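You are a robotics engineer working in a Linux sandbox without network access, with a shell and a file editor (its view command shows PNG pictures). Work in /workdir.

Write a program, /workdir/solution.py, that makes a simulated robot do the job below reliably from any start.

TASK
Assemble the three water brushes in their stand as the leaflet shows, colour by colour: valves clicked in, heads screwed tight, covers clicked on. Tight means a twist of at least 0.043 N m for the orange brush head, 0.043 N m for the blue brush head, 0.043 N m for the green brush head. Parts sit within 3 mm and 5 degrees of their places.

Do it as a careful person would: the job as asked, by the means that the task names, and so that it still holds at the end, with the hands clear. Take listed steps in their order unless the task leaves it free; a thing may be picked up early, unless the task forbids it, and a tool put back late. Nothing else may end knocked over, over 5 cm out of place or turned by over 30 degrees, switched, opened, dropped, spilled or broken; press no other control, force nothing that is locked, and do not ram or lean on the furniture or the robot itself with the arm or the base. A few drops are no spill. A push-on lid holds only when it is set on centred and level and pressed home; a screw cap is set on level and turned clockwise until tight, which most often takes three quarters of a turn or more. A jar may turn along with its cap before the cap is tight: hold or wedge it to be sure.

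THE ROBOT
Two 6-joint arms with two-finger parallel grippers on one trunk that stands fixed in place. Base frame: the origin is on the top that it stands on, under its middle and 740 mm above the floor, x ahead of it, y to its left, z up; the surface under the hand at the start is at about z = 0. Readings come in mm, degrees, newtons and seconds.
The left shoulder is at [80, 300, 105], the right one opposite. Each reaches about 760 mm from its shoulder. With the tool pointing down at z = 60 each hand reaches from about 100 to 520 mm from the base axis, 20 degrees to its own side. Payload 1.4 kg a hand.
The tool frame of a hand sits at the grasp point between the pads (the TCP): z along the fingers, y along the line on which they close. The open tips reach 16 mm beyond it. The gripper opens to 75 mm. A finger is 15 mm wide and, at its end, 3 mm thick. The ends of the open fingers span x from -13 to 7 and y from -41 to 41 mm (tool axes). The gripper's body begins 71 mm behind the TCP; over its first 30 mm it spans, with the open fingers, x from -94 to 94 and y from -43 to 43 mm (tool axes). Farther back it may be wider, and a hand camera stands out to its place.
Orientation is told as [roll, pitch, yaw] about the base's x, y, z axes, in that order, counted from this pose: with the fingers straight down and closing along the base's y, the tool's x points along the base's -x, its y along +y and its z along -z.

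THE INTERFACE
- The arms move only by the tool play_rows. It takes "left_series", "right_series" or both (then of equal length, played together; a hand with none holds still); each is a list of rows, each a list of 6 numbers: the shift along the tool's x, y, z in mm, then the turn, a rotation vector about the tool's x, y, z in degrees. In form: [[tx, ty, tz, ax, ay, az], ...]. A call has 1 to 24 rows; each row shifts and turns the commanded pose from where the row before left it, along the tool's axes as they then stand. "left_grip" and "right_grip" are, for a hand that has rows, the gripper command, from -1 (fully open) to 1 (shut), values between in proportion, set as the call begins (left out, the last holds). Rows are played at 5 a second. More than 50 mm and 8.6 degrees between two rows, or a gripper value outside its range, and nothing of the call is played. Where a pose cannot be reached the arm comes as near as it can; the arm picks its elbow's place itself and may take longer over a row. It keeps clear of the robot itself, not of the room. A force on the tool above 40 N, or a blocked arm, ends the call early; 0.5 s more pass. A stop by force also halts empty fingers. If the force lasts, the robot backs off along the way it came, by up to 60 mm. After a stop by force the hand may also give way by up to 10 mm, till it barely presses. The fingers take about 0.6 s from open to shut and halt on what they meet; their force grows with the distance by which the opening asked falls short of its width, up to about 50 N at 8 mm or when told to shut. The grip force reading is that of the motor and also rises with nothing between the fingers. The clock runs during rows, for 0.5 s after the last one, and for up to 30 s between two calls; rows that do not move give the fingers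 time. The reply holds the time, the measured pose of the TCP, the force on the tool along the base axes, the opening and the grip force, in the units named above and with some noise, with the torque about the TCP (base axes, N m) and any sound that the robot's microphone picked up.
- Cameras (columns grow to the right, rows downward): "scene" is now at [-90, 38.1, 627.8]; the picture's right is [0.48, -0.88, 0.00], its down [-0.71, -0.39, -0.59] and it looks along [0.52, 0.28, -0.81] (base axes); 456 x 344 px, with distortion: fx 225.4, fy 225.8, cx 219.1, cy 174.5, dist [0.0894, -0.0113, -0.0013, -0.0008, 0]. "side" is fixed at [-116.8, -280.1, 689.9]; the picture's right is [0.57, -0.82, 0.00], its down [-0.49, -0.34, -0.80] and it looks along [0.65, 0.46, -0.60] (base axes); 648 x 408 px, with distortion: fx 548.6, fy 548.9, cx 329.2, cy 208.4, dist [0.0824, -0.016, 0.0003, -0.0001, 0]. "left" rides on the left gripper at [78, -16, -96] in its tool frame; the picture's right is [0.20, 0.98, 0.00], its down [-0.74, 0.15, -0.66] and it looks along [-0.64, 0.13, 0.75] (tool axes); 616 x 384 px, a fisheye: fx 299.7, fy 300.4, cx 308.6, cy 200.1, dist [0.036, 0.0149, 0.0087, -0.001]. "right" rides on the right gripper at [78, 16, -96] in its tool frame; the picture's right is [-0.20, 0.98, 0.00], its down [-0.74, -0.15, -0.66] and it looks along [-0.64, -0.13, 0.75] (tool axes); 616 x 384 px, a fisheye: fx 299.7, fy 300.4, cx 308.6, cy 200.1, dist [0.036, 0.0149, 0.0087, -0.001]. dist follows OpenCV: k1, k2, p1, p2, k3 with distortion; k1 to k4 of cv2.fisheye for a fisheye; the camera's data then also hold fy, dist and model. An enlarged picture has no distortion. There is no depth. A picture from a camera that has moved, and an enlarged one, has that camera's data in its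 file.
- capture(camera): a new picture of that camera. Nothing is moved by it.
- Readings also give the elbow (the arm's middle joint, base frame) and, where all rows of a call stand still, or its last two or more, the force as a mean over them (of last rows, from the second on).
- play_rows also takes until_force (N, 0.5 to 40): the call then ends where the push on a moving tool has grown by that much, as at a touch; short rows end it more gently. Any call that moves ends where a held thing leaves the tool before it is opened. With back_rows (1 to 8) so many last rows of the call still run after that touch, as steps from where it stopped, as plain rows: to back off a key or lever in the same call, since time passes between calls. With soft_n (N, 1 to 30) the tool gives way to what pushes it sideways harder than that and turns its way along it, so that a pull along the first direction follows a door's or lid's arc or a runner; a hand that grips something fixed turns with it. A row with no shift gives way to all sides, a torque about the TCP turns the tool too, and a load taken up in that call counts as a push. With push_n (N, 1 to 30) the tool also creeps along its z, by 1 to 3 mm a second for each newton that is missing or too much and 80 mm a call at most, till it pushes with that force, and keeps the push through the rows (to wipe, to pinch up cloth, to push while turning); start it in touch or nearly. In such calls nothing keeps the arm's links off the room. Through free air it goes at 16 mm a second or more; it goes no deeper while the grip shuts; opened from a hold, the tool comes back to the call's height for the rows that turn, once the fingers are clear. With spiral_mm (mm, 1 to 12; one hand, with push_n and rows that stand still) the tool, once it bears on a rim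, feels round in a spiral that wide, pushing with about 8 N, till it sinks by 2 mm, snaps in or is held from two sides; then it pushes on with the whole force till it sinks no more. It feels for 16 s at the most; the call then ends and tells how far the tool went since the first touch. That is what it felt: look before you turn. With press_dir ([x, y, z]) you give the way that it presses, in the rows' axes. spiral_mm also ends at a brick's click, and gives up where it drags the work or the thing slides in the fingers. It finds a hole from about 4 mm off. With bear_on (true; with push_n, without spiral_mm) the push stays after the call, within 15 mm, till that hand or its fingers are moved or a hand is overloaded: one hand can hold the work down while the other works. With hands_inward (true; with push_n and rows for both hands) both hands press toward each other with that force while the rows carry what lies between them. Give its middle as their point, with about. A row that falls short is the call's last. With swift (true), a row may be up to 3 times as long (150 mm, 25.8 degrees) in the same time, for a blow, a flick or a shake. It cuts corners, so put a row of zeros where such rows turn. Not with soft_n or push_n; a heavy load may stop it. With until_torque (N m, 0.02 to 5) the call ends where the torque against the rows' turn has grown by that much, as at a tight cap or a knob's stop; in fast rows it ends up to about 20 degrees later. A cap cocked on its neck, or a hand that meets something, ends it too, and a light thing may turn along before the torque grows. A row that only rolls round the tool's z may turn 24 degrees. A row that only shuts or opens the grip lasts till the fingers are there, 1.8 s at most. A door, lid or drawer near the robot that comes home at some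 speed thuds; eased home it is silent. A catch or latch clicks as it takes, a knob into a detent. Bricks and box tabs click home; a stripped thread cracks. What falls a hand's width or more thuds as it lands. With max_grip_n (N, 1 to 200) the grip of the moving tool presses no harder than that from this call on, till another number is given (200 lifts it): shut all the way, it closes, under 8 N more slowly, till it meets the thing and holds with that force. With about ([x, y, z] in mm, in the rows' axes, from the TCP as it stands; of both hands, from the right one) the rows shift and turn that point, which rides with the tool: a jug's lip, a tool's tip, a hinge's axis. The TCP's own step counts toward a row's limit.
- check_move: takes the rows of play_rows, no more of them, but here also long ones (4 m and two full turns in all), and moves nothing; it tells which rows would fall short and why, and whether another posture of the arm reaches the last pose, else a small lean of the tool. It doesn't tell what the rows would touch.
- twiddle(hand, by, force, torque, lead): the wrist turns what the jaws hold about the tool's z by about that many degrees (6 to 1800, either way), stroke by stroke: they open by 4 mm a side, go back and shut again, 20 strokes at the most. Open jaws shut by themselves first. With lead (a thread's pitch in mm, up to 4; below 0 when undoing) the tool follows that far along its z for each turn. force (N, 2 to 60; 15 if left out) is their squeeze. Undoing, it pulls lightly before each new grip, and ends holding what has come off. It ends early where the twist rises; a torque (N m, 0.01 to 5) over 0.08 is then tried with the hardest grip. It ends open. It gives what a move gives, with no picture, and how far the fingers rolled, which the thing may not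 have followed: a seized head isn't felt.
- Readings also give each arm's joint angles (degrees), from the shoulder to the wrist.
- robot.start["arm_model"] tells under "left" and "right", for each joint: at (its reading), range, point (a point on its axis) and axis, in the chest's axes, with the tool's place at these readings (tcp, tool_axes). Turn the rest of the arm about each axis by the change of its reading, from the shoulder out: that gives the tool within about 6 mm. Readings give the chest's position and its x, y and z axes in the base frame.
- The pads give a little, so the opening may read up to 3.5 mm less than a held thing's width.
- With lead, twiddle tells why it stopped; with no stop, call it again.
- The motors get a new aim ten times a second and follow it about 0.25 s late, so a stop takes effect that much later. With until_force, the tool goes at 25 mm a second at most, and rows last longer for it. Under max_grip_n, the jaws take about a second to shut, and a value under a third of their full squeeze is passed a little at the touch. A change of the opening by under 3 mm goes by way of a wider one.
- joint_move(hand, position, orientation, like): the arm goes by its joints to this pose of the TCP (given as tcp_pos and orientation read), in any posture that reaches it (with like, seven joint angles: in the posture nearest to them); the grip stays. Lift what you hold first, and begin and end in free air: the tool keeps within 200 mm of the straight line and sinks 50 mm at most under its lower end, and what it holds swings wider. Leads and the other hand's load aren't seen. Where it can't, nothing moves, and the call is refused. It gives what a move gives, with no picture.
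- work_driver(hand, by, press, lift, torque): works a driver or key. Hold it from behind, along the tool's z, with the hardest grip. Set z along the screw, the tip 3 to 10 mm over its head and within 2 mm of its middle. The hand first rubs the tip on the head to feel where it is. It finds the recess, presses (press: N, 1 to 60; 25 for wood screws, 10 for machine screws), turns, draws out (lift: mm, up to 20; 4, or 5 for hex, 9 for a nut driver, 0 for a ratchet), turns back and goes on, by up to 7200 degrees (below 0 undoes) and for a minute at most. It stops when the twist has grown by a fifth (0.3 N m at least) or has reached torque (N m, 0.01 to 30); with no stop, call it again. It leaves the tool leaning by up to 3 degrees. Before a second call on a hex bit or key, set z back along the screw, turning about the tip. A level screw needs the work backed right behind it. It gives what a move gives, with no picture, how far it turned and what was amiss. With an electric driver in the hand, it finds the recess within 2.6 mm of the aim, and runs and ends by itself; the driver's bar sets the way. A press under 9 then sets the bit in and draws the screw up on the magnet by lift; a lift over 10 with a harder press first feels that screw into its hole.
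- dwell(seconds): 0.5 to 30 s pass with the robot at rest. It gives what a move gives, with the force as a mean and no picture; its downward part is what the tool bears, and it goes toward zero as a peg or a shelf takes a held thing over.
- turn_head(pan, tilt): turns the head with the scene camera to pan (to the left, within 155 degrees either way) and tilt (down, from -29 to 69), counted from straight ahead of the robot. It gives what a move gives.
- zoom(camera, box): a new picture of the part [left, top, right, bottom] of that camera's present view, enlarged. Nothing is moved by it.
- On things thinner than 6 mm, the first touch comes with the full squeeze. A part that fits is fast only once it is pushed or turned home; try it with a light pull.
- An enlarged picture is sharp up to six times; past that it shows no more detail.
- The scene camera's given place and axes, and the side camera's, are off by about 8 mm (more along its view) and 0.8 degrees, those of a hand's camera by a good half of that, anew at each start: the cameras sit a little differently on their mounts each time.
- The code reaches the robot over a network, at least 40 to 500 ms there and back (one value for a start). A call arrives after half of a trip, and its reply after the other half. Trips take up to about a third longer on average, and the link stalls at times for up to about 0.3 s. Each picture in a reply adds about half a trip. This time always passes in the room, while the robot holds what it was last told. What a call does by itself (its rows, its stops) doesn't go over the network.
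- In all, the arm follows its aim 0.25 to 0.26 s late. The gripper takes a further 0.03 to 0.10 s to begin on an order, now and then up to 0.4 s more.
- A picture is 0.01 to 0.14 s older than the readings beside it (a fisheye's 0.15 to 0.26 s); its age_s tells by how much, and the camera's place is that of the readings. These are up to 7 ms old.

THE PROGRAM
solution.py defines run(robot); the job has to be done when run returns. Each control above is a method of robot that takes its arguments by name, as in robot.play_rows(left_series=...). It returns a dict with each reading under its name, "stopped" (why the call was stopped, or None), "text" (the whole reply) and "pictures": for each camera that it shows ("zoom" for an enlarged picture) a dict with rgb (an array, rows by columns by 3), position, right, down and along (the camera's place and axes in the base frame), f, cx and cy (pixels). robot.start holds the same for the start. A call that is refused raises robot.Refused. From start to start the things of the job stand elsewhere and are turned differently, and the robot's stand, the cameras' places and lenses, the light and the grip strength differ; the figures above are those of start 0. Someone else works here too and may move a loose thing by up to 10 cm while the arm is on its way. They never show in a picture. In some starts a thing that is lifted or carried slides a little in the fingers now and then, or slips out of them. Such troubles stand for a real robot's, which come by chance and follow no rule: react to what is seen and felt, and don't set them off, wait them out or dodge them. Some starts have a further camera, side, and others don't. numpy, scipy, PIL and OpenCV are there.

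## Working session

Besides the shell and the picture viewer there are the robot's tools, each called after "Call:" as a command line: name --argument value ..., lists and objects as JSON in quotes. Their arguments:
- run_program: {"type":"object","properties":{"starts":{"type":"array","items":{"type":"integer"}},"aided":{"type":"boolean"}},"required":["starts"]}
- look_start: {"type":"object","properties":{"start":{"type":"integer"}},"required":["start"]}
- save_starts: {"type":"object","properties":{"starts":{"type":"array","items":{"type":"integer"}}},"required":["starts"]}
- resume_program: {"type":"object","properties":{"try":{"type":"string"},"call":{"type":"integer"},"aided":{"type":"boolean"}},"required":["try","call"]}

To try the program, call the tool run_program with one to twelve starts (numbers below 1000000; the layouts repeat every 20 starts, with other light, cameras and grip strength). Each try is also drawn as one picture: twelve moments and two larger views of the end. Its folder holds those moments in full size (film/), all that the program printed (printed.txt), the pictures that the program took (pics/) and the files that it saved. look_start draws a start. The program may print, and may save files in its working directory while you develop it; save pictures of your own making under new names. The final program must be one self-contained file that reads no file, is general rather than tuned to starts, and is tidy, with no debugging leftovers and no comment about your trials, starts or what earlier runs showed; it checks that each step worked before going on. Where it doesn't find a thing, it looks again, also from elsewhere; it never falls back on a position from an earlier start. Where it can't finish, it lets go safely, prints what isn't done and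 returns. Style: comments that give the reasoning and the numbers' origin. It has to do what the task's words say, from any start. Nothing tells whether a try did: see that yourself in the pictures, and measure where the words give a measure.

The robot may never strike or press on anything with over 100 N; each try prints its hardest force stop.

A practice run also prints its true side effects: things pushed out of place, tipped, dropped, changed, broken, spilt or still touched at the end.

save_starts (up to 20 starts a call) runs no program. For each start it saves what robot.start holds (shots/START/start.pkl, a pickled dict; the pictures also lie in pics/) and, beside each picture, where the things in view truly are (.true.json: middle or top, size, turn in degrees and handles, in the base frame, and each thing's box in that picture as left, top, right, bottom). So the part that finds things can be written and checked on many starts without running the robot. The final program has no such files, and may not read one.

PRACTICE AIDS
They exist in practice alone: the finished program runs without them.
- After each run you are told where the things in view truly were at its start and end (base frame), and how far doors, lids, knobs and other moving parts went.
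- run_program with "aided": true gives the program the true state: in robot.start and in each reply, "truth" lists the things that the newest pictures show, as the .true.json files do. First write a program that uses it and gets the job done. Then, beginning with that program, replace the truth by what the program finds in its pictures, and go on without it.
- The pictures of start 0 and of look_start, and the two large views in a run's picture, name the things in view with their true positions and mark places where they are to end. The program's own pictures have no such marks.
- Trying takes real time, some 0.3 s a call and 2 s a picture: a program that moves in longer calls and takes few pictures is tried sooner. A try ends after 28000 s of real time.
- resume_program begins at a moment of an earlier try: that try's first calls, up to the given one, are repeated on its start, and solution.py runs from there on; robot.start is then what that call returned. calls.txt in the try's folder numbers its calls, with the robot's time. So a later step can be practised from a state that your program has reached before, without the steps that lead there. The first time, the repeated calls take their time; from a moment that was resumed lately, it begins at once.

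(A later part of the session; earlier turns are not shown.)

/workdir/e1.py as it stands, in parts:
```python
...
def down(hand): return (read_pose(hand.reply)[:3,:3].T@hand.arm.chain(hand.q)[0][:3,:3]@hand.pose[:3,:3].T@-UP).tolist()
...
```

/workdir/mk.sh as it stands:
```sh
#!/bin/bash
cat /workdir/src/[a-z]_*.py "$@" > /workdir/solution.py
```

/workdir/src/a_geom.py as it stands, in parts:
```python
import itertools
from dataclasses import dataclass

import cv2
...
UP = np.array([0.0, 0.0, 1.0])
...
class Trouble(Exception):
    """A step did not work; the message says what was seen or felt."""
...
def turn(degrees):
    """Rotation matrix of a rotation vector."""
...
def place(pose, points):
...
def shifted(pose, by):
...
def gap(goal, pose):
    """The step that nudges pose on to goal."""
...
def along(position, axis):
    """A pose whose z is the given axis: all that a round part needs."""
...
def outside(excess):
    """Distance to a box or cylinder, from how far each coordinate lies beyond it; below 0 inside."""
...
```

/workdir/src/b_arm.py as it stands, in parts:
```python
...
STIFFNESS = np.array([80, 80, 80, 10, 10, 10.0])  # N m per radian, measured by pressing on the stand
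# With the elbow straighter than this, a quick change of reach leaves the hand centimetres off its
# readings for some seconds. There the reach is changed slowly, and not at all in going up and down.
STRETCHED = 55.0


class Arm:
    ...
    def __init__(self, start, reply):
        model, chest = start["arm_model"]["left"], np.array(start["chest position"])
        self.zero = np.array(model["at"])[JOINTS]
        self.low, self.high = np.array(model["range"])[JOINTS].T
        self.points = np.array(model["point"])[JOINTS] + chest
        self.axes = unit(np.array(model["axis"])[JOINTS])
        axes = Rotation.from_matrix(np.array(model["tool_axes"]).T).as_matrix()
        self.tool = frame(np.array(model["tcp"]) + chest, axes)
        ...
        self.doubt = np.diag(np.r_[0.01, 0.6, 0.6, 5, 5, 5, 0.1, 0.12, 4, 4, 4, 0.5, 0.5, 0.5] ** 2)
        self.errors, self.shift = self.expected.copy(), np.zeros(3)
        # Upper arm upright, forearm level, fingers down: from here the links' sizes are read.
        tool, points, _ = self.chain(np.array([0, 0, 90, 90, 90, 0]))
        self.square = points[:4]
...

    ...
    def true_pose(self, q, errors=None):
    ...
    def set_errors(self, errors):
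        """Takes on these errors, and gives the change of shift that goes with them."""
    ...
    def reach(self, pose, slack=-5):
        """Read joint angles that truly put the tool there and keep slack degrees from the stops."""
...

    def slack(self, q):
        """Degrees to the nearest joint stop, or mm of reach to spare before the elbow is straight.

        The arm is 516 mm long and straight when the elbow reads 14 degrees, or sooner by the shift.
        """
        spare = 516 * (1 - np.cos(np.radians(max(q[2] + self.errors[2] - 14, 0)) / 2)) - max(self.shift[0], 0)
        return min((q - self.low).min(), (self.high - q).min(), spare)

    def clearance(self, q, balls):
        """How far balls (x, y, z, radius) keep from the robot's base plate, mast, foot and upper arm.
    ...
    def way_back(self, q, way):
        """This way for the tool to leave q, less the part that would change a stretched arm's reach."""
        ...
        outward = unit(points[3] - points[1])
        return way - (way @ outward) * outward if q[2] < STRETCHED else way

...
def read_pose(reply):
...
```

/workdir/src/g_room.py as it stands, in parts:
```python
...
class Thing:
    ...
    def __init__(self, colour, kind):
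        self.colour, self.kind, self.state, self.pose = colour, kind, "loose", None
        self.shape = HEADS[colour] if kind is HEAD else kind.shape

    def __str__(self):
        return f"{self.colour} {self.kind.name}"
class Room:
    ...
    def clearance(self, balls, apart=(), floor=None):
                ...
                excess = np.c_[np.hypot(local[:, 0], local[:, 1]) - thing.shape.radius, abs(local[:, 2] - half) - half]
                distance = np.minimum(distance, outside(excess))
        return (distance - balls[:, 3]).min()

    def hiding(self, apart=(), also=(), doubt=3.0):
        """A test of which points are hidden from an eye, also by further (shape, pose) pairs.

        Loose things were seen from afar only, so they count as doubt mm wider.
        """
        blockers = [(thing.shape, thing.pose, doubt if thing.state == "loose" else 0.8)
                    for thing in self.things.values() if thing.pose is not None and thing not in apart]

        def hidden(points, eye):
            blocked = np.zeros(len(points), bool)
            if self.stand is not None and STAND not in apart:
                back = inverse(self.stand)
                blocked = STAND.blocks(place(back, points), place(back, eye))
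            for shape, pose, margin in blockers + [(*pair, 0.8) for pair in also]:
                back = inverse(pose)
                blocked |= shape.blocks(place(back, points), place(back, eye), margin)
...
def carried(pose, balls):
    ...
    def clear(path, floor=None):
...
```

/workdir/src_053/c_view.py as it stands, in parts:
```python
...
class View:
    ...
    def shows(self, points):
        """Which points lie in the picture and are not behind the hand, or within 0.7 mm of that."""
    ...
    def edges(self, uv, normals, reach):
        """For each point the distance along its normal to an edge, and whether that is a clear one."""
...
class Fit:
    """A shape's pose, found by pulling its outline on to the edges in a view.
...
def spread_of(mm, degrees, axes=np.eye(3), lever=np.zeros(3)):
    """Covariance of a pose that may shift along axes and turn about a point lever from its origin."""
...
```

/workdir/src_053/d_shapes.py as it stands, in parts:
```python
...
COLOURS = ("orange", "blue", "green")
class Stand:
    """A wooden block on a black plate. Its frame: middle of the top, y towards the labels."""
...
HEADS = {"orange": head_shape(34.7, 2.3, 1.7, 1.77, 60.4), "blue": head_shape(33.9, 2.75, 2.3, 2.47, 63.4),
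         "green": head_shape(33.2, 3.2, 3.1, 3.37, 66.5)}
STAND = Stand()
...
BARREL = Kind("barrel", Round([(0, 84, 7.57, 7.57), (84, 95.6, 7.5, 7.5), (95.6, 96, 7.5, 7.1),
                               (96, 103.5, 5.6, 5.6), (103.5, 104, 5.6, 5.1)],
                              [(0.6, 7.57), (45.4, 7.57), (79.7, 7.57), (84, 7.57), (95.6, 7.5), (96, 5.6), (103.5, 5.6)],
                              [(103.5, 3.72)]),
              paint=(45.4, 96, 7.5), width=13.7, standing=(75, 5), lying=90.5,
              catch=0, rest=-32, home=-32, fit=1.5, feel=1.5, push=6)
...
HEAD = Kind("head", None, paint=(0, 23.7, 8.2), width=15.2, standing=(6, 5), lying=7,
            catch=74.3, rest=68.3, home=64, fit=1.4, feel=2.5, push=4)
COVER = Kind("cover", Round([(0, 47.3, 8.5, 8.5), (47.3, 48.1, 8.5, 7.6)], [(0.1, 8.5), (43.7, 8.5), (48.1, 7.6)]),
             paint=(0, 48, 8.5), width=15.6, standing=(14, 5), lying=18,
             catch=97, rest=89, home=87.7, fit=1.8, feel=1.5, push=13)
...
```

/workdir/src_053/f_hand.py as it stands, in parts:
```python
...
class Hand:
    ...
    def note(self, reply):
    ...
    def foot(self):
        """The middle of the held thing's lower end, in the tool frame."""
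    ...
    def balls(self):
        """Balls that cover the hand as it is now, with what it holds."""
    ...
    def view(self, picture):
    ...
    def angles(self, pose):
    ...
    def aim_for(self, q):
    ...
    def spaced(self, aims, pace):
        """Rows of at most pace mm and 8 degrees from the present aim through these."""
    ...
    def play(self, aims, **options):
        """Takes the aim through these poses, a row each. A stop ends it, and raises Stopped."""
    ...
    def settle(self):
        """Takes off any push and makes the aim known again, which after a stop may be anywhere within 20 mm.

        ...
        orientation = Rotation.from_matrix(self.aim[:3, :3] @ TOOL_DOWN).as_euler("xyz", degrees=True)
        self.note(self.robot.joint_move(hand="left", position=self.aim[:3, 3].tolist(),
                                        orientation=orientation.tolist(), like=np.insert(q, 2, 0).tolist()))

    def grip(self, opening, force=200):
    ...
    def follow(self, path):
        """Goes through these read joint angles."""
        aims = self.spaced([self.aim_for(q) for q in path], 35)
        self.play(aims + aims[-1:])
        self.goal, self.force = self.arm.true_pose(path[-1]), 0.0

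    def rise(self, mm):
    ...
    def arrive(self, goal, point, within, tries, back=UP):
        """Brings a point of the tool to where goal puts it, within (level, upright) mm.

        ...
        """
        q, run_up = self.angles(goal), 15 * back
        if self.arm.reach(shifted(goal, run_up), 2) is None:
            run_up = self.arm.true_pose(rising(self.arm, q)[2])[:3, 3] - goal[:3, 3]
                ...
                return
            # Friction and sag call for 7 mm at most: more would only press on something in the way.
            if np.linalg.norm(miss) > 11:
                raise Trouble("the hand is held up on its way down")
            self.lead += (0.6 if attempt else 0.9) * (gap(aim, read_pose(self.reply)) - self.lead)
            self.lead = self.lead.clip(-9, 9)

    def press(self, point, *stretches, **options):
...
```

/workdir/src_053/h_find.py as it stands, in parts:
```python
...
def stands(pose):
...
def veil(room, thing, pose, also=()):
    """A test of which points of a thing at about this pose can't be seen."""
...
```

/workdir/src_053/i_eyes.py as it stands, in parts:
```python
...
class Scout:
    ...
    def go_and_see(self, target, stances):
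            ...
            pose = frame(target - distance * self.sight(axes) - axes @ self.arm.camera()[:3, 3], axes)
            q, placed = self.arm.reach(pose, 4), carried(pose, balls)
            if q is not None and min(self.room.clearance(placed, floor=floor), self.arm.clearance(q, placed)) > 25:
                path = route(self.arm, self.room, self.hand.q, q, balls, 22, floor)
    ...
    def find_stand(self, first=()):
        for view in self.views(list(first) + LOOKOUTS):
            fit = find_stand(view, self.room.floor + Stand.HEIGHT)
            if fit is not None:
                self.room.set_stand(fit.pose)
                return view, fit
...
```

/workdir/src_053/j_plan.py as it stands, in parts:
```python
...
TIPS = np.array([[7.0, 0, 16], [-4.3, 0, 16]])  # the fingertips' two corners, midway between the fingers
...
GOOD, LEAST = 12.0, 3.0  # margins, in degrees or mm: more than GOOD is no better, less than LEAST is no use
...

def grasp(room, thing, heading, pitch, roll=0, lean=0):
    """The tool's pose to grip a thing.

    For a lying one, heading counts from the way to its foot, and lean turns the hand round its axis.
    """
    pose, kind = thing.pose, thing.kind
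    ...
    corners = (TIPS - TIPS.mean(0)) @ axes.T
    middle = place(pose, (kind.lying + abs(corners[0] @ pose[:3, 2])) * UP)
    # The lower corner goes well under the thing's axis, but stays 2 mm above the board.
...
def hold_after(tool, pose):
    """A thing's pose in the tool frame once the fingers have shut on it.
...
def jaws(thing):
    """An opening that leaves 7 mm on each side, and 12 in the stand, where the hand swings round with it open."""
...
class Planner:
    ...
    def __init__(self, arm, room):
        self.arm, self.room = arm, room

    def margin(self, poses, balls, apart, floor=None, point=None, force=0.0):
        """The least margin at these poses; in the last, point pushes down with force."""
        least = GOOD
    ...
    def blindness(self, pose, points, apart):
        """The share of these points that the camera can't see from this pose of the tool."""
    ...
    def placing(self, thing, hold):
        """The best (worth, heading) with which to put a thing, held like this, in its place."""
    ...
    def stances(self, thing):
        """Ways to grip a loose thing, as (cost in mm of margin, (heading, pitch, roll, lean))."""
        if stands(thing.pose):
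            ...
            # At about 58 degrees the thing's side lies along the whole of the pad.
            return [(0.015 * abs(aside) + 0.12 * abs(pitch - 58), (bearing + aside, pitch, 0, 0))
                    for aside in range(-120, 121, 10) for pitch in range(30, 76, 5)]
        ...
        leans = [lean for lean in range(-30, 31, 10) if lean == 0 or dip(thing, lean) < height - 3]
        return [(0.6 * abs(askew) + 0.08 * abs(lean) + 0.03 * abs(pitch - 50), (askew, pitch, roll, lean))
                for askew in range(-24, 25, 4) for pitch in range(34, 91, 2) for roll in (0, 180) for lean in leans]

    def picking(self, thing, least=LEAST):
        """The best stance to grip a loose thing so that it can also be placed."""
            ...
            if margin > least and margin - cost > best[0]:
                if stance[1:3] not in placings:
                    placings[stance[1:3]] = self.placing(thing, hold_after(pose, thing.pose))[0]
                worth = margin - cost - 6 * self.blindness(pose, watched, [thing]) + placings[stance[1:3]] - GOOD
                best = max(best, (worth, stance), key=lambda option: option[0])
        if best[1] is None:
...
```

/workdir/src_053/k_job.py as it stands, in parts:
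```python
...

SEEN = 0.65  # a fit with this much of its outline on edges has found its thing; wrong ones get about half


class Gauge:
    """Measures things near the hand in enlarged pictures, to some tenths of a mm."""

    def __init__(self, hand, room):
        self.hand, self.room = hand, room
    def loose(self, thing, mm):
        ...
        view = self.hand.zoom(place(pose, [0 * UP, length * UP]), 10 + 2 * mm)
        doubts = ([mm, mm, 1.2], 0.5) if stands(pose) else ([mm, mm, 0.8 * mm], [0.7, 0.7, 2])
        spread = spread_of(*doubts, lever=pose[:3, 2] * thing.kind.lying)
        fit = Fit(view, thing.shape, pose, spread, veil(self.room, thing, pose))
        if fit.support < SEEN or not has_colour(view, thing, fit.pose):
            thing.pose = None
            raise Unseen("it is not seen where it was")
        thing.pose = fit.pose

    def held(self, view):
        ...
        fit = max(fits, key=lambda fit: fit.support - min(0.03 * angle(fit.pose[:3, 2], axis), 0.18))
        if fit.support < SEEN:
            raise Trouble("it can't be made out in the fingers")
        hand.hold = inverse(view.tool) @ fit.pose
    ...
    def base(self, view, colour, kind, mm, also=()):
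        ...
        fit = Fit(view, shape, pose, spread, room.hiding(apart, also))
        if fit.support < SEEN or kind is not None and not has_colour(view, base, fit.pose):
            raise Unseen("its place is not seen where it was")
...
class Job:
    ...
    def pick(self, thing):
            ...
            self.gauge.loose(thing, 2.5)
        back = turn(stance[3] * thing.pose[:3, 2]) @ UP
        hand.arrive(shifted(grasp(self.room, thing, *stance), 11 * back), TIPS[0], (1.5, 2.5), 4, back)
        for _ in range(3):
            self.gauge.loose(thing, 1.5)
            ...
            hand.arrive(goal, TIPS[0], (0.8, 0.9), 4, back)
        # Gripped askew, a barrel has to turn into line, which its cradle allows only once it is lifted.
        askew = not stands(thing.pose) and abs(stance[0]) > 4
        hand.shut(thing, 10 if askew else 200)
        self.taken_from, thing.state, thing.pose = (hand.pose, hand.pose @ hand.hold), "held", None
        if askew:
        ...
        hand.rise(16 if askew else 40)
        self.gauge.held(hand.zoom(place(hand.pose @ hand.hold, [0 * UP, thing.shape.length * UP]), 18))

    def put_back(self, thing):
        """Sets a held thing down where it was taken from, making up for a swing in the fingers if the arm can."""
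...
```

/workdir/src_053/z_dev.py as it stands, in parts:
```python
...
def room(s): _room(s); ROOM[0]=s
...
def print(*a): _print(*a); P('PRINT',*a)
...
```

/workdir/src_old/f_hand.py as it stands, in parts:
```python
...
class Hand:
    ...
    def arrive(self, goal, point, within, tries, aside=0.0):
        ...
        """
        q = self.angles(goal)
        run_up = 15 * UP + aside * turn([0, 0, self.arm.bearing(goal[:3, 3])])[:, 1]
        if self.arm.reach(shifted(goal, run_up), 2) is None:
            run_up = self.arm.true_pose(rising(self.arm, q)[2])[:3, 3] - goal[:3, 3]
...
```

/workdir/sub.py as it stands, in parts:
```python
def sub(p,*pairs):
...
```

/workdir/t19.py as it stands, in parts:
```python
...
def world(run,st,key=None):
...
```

View /workdir/v/a.png

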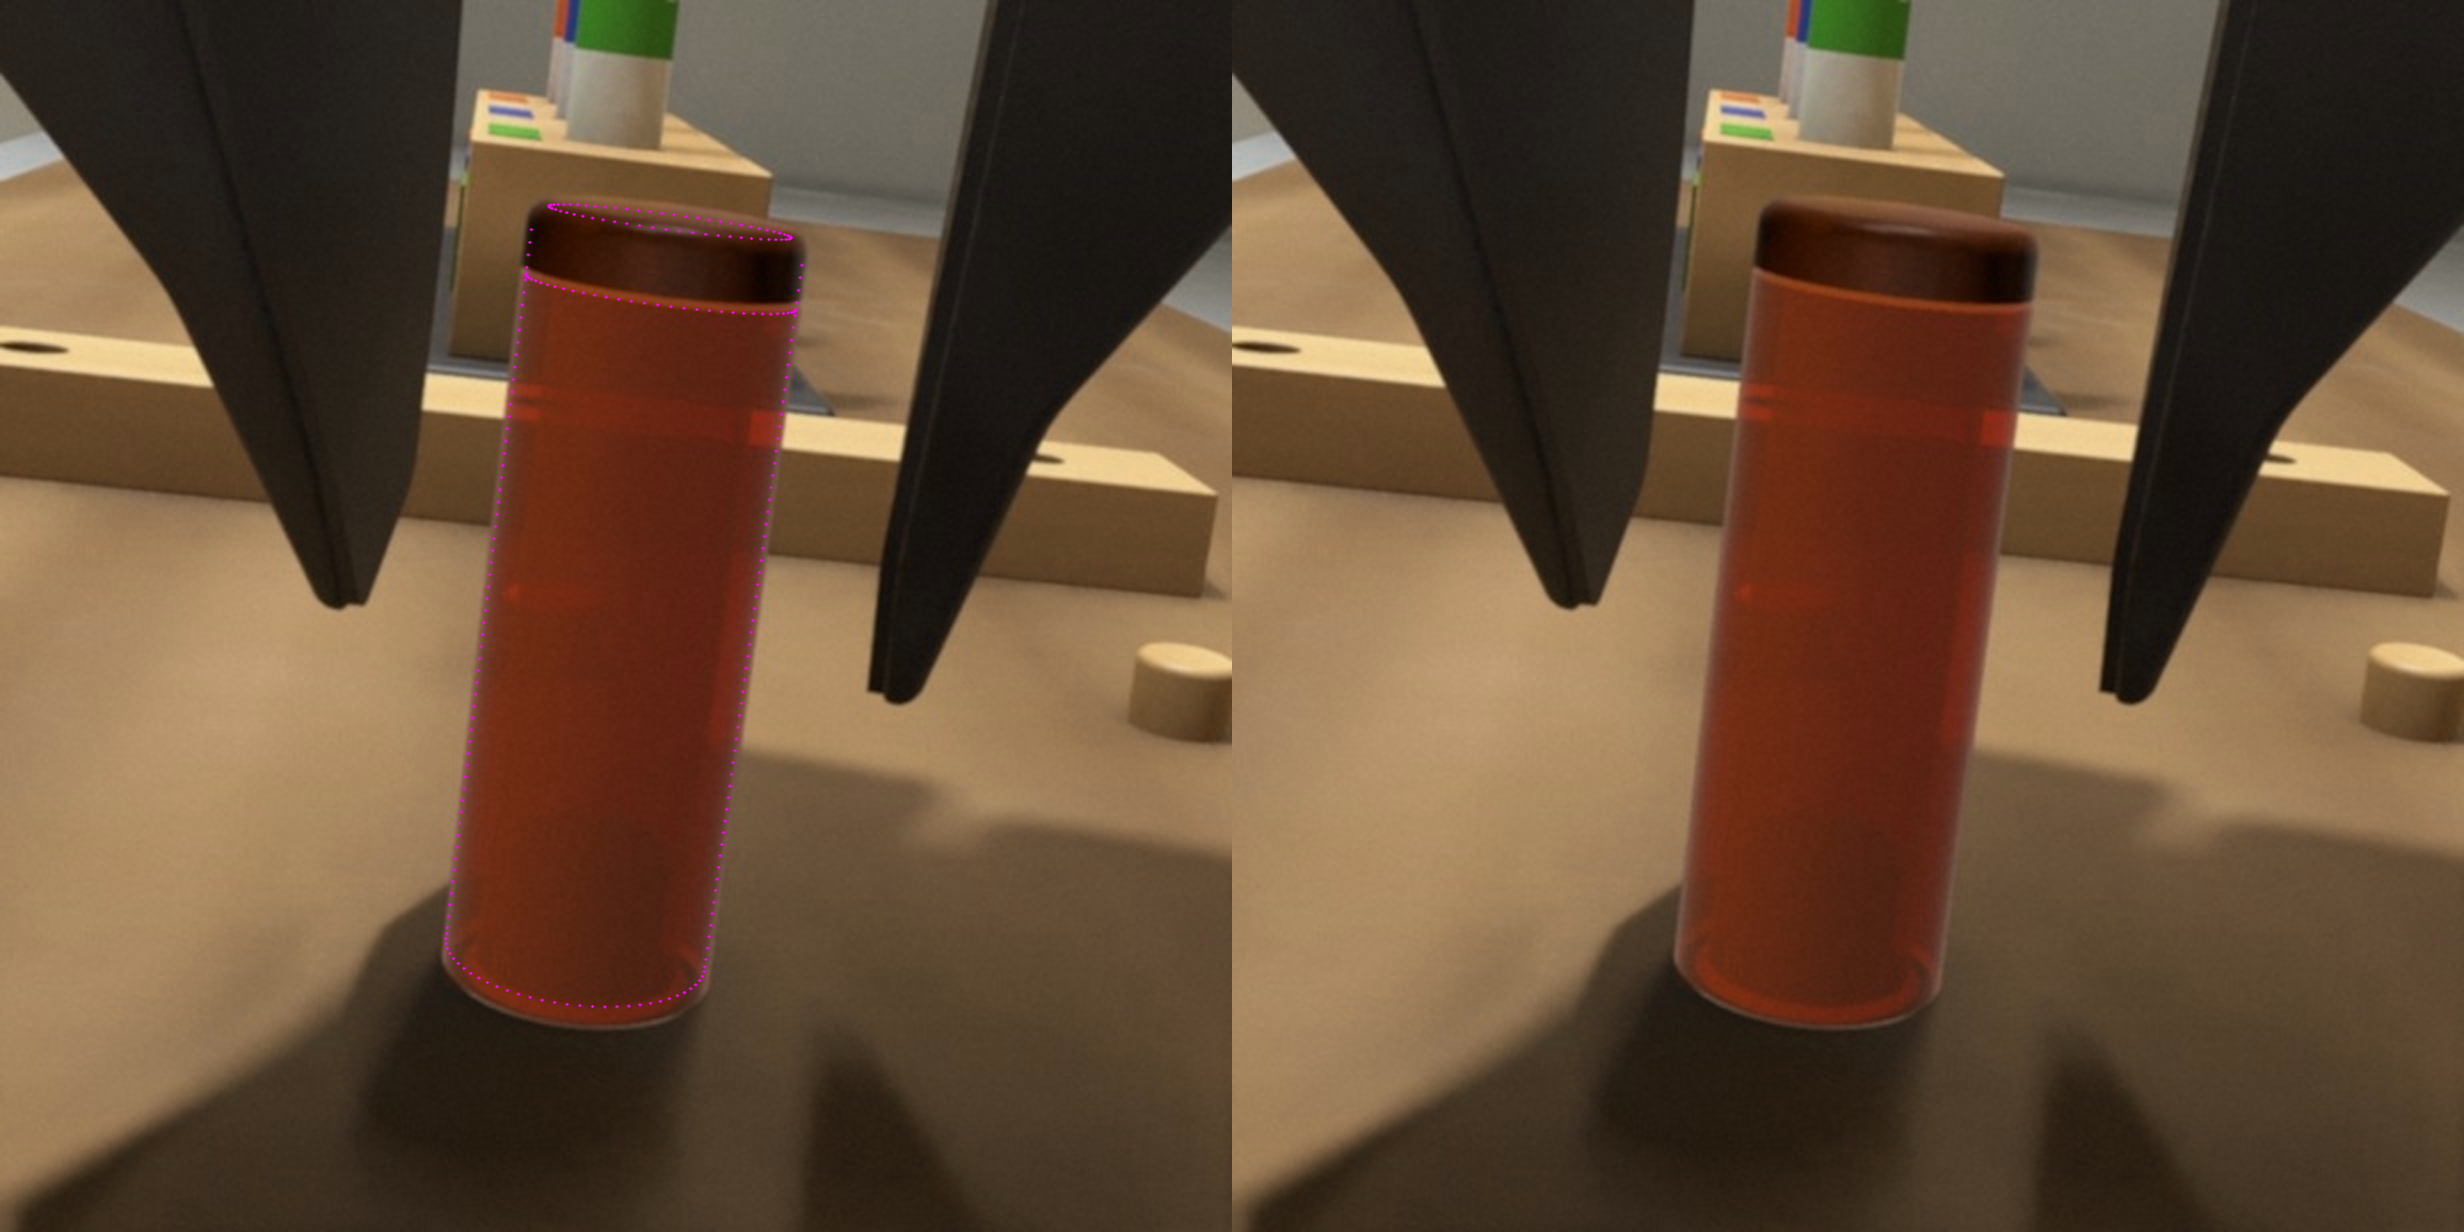

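```bash
cd /workdir && python - <<'EOF'
from sub import sub
sub('src/b_arm.py',
('''# With the elbow straighter than this, a quick change of reach leaves the hand centimetres off its
# readings for some seconds. There the reach is changed slowly, and not at all in going up and down.
STRETCHED = 55.0
''','''# With fewer mm than this of reach to spare, a quick change of reach leaves the hand centimetres off
# its readings for some seconds. There the reach is changed slowly, and not at all in going up and down.
STRETCHED = 33.0
'''),
('''        self.errors, self.shift = self.expected.copy(), np.zeros(3)
''','''        self.errors, self.shift = self.expected.copy(), np.zeros(3)
        self.set_errors(self.errors)
'''),
('''    def slack(self, q):
        """Degrees to the nearest joint stop, or mm of reach to spare before the elbow is straight.

        The arm is 516 mm long and straight when the elbow reads 14 degrees, or sooner by the shift.
        """
        spare = 516 * (1 - np.cos(np.radians(max(q[2] + self.errors[2] - 14, 0)) / 2)) - max(self.shift[0], 0)
        return min((q - self.low).min(), (self.high - q).min(), spare)
''','''    def spare(self, q):
        """The reach left. The arm is 516 mm long and straight when the elbow reads 14 degrees, or sooner by the shift."""
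        return 516 * (1 - np.cos(np.radians(max(q[2] + self.errors[2] - 14, 0)) / 2)) - max(self.shift[0], 0)

    def slack(self, q):
        """Degrees to the nearest joint stop, or mm of reach to spare."""
        return min((q - self.low).min(), (self.high - q).min(), self.spare(q))
'''),
("if q[2] < STRETCHED else way","if self.spare(q) < STRETCHED else way"))
sub('src/f_hand.py',
('''        self.note(self.robot.joint_move(hand="left", position=self.aim[:3, 3].tolist(),
                                        orientation=orientation.tolist(), like=np.insert(q, 2, 0).tolist()))
''','''        # It is refused right at the robot's own body, where the guard has drawn the aim back to about here.
        with suppress(self.robot.Refused):
            self.note(self.robot.joint_move(hand="left", position=self.aim[:3, 3].tolist(),
                                            orientation=orientation.tolist(), like=np.insert(q, 2, 0).tolist()))
'''),
('''        """Goes through these read joint angles."""
        aims = self.spaced([self.aim_for(q) for q in path], 35)
        self.play(aims + aims[-1:])
        self.goal, self.force = self.arm.true_pose(path[-1]), 0.0
''','''        """Goes through these read joint angles, and comes to rest."""
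        steps = [self.q]
        for q in path:
            before, after = (min(self.arm.spare(end), STRETCHED) for end in (steps[-1], q))
            steps += list(np.linspace(steps[-1], q, 2 + int(abs(after - before) / 1.2))[1:])
        aims = self.spaced([self.aim_for(q) for q in steps[1:]], 35)
        self.play(aims + aims[-1:] * (4 if after < STRETCHED else 1))
        self.goal, self.force = self.arm.true_pose(path[-1]), 0.0
        # The hand lags by 7 mm at most. Beyond that the robot's guard has moved the aim without a word.
        if np.linalg.norm(gap(self.aim, read_pose(self.reply))[:3]) > 10:
            self.settle()
'''),
('''        q, run_up = self.angles(goal), 15 * back
''','''        q = self.angles(goal)
        run_up = 15 * self.arm.way_back(q, back)
'''),
('''            # Friction and sag call for 7 mm at most: more would only press on something in the way.
            if np.linalg.norm(miss) > 11:
                raise Trouble("the hand is held up on its way down")
            self.lead += (0.6 if attempt else 0.9) * (gap(aim, read_pose(self.reply)) - self.lead)
            self.lead = self.lead.clip(-9, 9)
''','''            lag = gap(aim, read_pose(self.reply))
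            # Friction and sag make for 7 mm at most: aiming farther would only press on something in the way.
            if np.linalg.norm(lag[:3]) > 10:
                raise Trouble("the hand is held up on its way down")
            self.lead += (0.6 if attempt else 0.9) * (lag - self.lead)
'''))
sub('src/a_geom.py',('import itertools\n','import itertools\nfrom contextlib import suppress\n'))
sub('src/g_room.py',
('''        self.shape = HEADS[colour] if kind is HEAD else kind.shape
''','''        self.shape = HEADS[colour] if kind is HEAD else kind.shape
        self.first_pose = None  # where it was first picked up
'''),
('''                distance = np.minimum(distance, outside(excess))
        return (distance - balls[:, 3]).min()
''','''                distance = np.minimum(distance, outside(excess))
        return min((distance - balls[:, 3]).min(), self.cradle_clearance(balls))

    def cradle_clearance(self, balls):
        """The same for the barrels' cradles: bars 6 by 25 by 15 mm, 31 mm to each side of a barrel's middle.

        The fingers go there by close sight, so each mm counts double.
        """
        least = np.inf
        for barrel in (self.things[colour, BARREL] for colour in COLOURS):
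            pose = barrel.pose if barrel.first_pose is None else barrel.first_pose
            if pose is not None:
                offset = balls[:, :3] - place(pose, 51 * UP)
                excess = np.c_[abs(abs(offset @ pose[:3, 2]) - 31) - 3, abs(offset @ np.cross(UP, pose[:3, 2])) - 12.5,
                               balls[:, 2] - self.floor - 15]
                least = min(least, 2 * (outside(excess) - balls[:, 3]).min())
        return least
'''))
sub('src/j_plan.py',
('''def grasp(room, thing, heading, pitch, roll=0, lean=0):
    """The tool's pose to grip a thing.

    For a lying one, heading counts from the way to its foot, and lean turns the hand round its axis.
    """''','''def grasp(room, thing, heading, pitch, roll=0, lean=0, slide=0):
    """The tool's pose to grip a thing.

    For a lying one, heading counts from the way to its foot, lean turns the hand round its axis,
    and slide moves the grip so many mm towards the foot.
    """'''),
("(kind.lying + abs(","(kind.lying - slide + abs("),
('''        self.arm, self.room = arm, room

    def margin''','''        self.arm, self.room = arm, room
        self.failed = []  # where the fingertips were to go in grips that came to nothing

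    def margin'''),
('''(heading, pitch, roll, lean))."""''','''(heading, pitch, roll, lean, slide))."""'''),
("(bearing + aside, pitch, 0, 0))","(bearing + aside, pitch, 0, 0, 0))"),
('''        return [(0.6 * abs(askew) + 0.08 * abs(lean) + 0.03 * abs(pitch - 50), (askew, pitch, roll, lean))
                for askew in range(-24, 25, 4) for pitch in range(34, 91, 2) for roll in (0, 180) for lean in leans]
''','''        # A barrel that has fallen may lie with its neck against a cradle.
        slides = (0, 14, 28) if thing.kind is BARREL and thing.first_pose is not None else (0,)
        return [(0.6 * abs(askew) + 0.08 * abs(lean) + 0.03 * abs(pitch - 50) + 0.05 * slide, (askew, pitch, roll, lean, slide))
                for askew in range(-24, 25, 4) for pitch in range(34, 91, 2) for roll in (0, 180)
                for lean in leans for slide in slides]

    def fingertips(self, thing, stance):
        return place(grasp(self.room, thing, *stance), TIPS[0] + np.array([[0, -0.5, 0], [0, 0.5, 0]]) * jaws(thing))
'''),
('''                if stance[1:3] not in placings:
                    placings[stance[1:3]] = self.placing(thing, hold_after(pose, thing.pose))[0]
                worth = margin - cost - 6 * self.blindness(pose, watched, [thing]) + placings[stance[1:3]] - GOOD
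''','''                alike = stance[1], stance[2], stance[4]
                if alike not in placings:
                    placings[alike] = self.placing(thing, hold_after(pose, thing.pose))[0]
                repeats = sum(abs(self.fingertips(thing, stance) - tips).max() < 5 for tips in self.failed)
                worth = margin - cost - 6 * self.blindness(pose, watched, [thing]) + placings[alike] - GOOD - 4 * repeats
'''))
sub('src/k_job.py',
('''SEEN = 0.65  # a fit with this much of its outline on edges has found its thing; wrong ones get about half
''','''SEEN = 0.65  # a fit with this much of its outline on edges has found its thing; wrong ones get about half


def seen(fit):
    # A cover's see-through wall blurs its edges.
    return fit.support > SEEN - 0.12 * (fit.shape is COVER.shape)
'''),
('''        doubts = ([mm, mm, 1.2], 0.5) if stands(pose) else ([mm, mm, 0.8 * mm], [0.7, 0.7, 2])
        spread = spread_of(*doubts, lever=pose[:3, 2] * thing.kind.lying)
        fit = Fit(view, thing.shape, pose, spread, veil(self.room, thing, pose))
        if fit.support < SEEN or not has_colour''','''        doubts = ([mm, mm, 1.2], 0.5) if stands(pose) else ([mm, mm, 0.8 * mm], [0.7, 0.7, 2])
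        spread = spread_of(*doubts, lever=pose[:3, 2] * thing.kind.lying)
        fit = Fit(view, thing.shape, pose, spread, veil(self.room, thing, pose))
        if fit.support < 0.8:
            wider = Fit(view, thing.shape, pose, 5 * spread, veil(self.room, thing, pose))
            fit = wider if wider.support > fit.support + 0.08 else fit
        if not seen(fit) or not has_colour'''),
('''        if fit.support < SEEN:
            raise Trouble("it can't be made out''','''        if not seen(fit):
            raise Trouble("it can't be made out'''),
('''        if fit.support < SEEN or kind is not None''','''        if not seen(fit) or kind is not None'''),
('''        if fit.support < SEEN:
            thing.state, thing.pose = "loose", None''','''        if not seen(fit):
            thing.state, thing.pose = "loose", None'''),
('''        back = turn(stance[3] * thing.pose[:3, 2]) @ UP
        hand.arrive(shifted(grasp(self.room, thing, *stance), 11 * back), TIPS[0], (1.5, 2.5), 4, back)
''','''        self.planner.failed.append(self.planner.fingertips(thing, stance))
        goal = grasp(self.room, thing, *stance)
        back = hand.arm.way_back(hand.angles(goal), turn(stance[3] * thing.pose[:3, 2]) @ UP)
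        hand.arrive(shifted(goal, 11 * back), TIPS[0], (1.5, 2.5), 4, back)
'''),
('''        # Gripped askew, a barrel''','''        if np.linalg.norm(place(goal, TIPS[0]) - place(hand.pose, TIPS[0])) > 2.5:
            raise Trouble("the fingers don't get down round it")
        # Gripped askew, a barrel'''),
('''        self.taken_from, thing.state, thing.pose = (hand.pose''','''        thing.first_pose = thing.pose if thing.first_pose is None else thing.first_pose
        self.taken_from, thing.state, thing.pose = (hand.pose'''),
('''thing.shape.length * UP]), 18))
''','''thing.shape.length * UP]), 18))
        self.planner.failed.clear()
'''))
sub('src/i_eyes.py',
('''            fit = find_stand(view, self.room.floor + Stand.HEIGHT)
            if fit is not None:
''','''            # Brushes in the stand may hide its labels, so it is first looked for where it was.
            known = self.room.stand is not None and view.shows(self.room.stand[None, :3, 3])[0]
            fit = Fit(view, STAND, self.room.stand, spread_of(6, 2), self.room.hiding([STAND])) if known else None
            if fit is None or fit.support < 0.8:
                fit = find_stand(view, self.room.floor + Stand.HEIGHT)
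            if fit is not None:
'''),
("arm.reach(pose, 4), carried(pose, balls)\n            if q is not None and min(","arm.reach(pose, 4), carried(pose, balls)\n            if q is not None and min(self.arm.spare(q), "))
EOF
sed -n 18,32p src/i_eyes.py
cat > t35.py <<'EOF'
from t19 import *
import time
def world2(run,st,key):
    h,r,p=world(run,st,key); a=h.arm; a.shift=np.zeros(3); ch=a.set_errors(a.errors); r.stand=shifted(r.stand,ch)
    for t in r.things.values():
        t.first_pose=None
        if t.pose is not None: t.pose=shifted(t.pose,ch)
    return h,r,p
if __name__=='__main__':
  for run,st in ((53,29),(53,152),(53,110),(53,131),(51,1),(51,0)):
    for col,kind in (('orange',BARREL),('blue',BARREL),('green',BARREL),('orange',COVER),('blue',COVER),('green',COVER)):
        try: h,r,p=world2(run,st,f'{col}_{kind.name}')
        except KeyError: continue
        t=r.things[col,kind]
        if kind is BARREL: t.pose=along([773,{'orange':189,'blue':129,'green':249}[col],r.floor+13],[-1,0,0])
        t0=time.time()
        try: s=p.picking(t)
        except Trouble as e: print(st,t,e); continue
        g=grasp(r,t,*s); q=h.arm.reach(g); b=carried(g,p.balls(t))
        print(st,t,np.round(s),'q',q.round(0),'spare %.0f self %.0f room %.0f'%(h.arm.spare(q),h.arm.clearance(q,b),r.clearance(b,[t],-50)),'place',np.round(p.placing(t,hold_after(g,t.pose)),0),'%.1fs'%(time.time()-t0))
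EOF
python t35.py
```

```text
        """The way the camera sees past the fingertips, 18 degrees below the picture's middle."""
        return axes @ self.arm.camera()[:3, :3] @ turn([18, 0, 0]) @ UP

    def go_and_see(self, target, stances):
        """A wide view of the target from the first (tool axes, distance) that is safe, or None."""
        balls, floor = self.hand.balls(), self.room.tallest()
        for axes, distance in stances:
            pose = frame(target - distance * self.sight(axes) - axes @ self.arm.camera()[:3, 3], axes)
            q, placed = self.arm.reach(pose, 4), carried(pose, balls)
            if q is not None and min(self.arm.spare(q), self.room.clearance(placed, floor=floor), self.arm.clearance(q, placed)) > 25:
                path = route(self.arm, self.room, self.hand.q, q, balls, 22, floor)
                if path is not None:
                    self.hand.follow(path)
                    return self.hand.look()
        return None
29 orange barrel [ 4 52  0 30  0] q [ 3. 66. 35. 42. 70. 18.] spare 8 self 166 room 4 place [ 11. -74.] 3.9s
29 blue barrel [ 0 42  0  0  0] q [ 18.  63.  42.  34. 102.   5.] spare 15 self 170 room 12 place [ 11. -76.] 0.5s
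29 green barrel [ 0 46  0  0  0] q [ 6. 58. 49. 34. 93. -3.] spare 23 self 169 room 12 place [ 11. -79.] 0.5s
29 blue cover [-80.  55.   0.   0.   0.] q [ 35. -23. 147.  35.  65. -47.] spare 307 self 23 room 15 place [ 12. -26.] 0.4s
29 green cover [12. 60.  0.  0.  0.] q [ 28. -40. 152.  49. 107.  29.] spare 331 self 12 room 14 place [ 12. -28.] 0.1s
152 orange barrel [ 0 56  0 30  0] q [ 3. 54. 55. 26. 68. 16.] spare 10 self 214 room 7 place [ 11. -74.] 2.9s
152 blue barrel [ 0 46  0 10  0] q [16. 50. 63. 17. 95. 14.] spare 22 self 214 room 12 place [ 11. -76.] 0.7s
152 green barrel [ 0 50  0  0  0] q [ 6. 49. 62. 23. 94.  0.] spare 21 self 213 room 12 place [ 11. -79.] 0.5s
152 orange cover [-78.  50.   0.   0.   0.] q [ 20. -46. 155.  42.  57. -56.] spare 319 self 18 room 14 place [ 12. -24.] 0.5s
152 blue cover [-80.  60.   0.   0.   0.] q [ 49. -28. 146.  30.  75. -33.] spare 284 self 28 room 14 place [ 12. -26.] 0.2s
152 green cover [-70.  60.   0.   0.   0.] q [  4. -45. 152.  55.  63. -67.] spare 305 self 12 room 15 place [ 12. -29.] 0.3s
110 orange barrel [ 4 54  0 30  0] q [ 3. 65. 37. 41. 69. 25.] spare 10 self 176 room 7 place [10. 46.] 3.8s
110 blue barrel [ 0 46  0 10  0] q [15. 60. 46. 32. 92. 19.] spare 19 self 180 room 12 place [ 11. -76.] 0.6s
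110 green barrel [ 0 50  0  0  0] q [ 5. 60. 43. 40. 92.  5.] spare 16 self 175 room 12 place [ 11. -79.] 0.5s
110 orange cover [-77.  50.   0.   0.   0.] q [ 11. -34. 152.  46.  53. -59.] spare 330 self 19 room 12 place [ 12. -24.] 0.6s
110 blue cover [-40.  60.   0.   0.   0.] q [ 50. -27. 148.  32.  94.  10.] spare 313 self 12 room 14 place [ 12. -26.] 0.1s
131 orange barrel [ 8 54  0 30  0] q [ 5. 61. 42. 37. 76. 26.] spare 15 self 185 room 12 place [10. 46.] 2.8s
131 blue barrel [ 0 48  0 10  0] q [16. 61. 42. 34. 97. 16.] spare 15 self 183 room 12 place [ 11. -76.] 0.5s
131 green barrel [ 0 50  0  0  0] q [ 7. 57. 49. 35. 97.  3.] spare 23 self 184 room 12 place [ 11. -79.] 0.4s
131 orange cover [-77.  50.   0.   0.   0.] q [ 16. -39. 154.  44.  59. -56.] spare 337 self 14 room 14 place [ 12. -24.] 0.5s
131 blue cover [-80.  60.   0.   0.   0.] q [ 44. -25. 146.  34.  76. -35.] spare 303 self 19 room 14 place [ 12. -26.] 0.2s
131 green cover [-77.  60.   0.   0.   0.] q [  2. -34. 149.  57.  64. -76.] spare 314 self 13 room 15 place [ 12. -28.] 0.3s
1 orange barrel [ 0 56  0 30  0] q [ 3. 57. 51. 30. 69. 22.] spare 10 self 205 room 6 place [ 11. -84.] 3.0s
1 blue barrel [ 0 48  0 10  0] q [16. 54. 54. 25. 95. 20.] spare 15 self 204 room 12 place [ 11. -76.] 0.5s
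1 green barrel [ 0 50  0  0  0] q [ 6. 51. 58. 27. 95.  6.] spare 22 self 204 room 12 place [ 11. -79.] 0.5s
1 orange cover [-77.  50.   0.   0.   0.] q [ 16. -44. 154.  44.  57. -53.] spare 322 self 18 room 13 place [ 12. -24.] 0.5s
1 blue cover [-80.  60.   0.   0.   0.] q [ 46. -28. 147.  32.  75. -29.] spare 292 self 25 room 14 place [ 12. -26.] 0.2s
1 green cover [21. 60.  0.  0.  0.] q [ 42. -44. 151.  54. 118.  61.] spare 309 self 14 room 15 place [ 12. -29.] 0.2s
0 orange barrel [ 0 56  0 30  0] q [ 2. 60. 44. 35. 67. 23.] spare 12 self 193 room 7 place [10. 46.] 2.8s
0 blue barrel [ 0 46  0  0  0] q [ 18.  58.  48.  30. 102.  16.] spare 17 self 195 room 12 place [ 11. -76.] 0.3s
0 green barrel [ 0 50  0  0  0] q [ 5. 54. 54. 31. 93.  7.] spare 24 self 194 room 12 place [ 11. -78.] 0.4s
0 orange cover [-78.  50.   0.   0.   0.] q [ 13. -39. 153.  45.  54. -55.] spare 328 self 19 room 13 place [ 12. -24.] 0.5s
0 blue cover [-80.  60.   0.   0.   0.] q [ 42. -26. 146.  34.  72. -31.] spare 299 self 28 room 14 place [ 12. -26.] 0.2s
0 green cover [10. 60.  0.  0.  0.] q [ 33. -47. 153.  50. 110.  43.] spare 329 self 13 room 14 place [ 12. -29.] 0.2s
```

```bash
cd /workdir && ./mk.sh && python -c "import solution" && rm -f log.txt pics.pkl
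```

```text
(no output)
```

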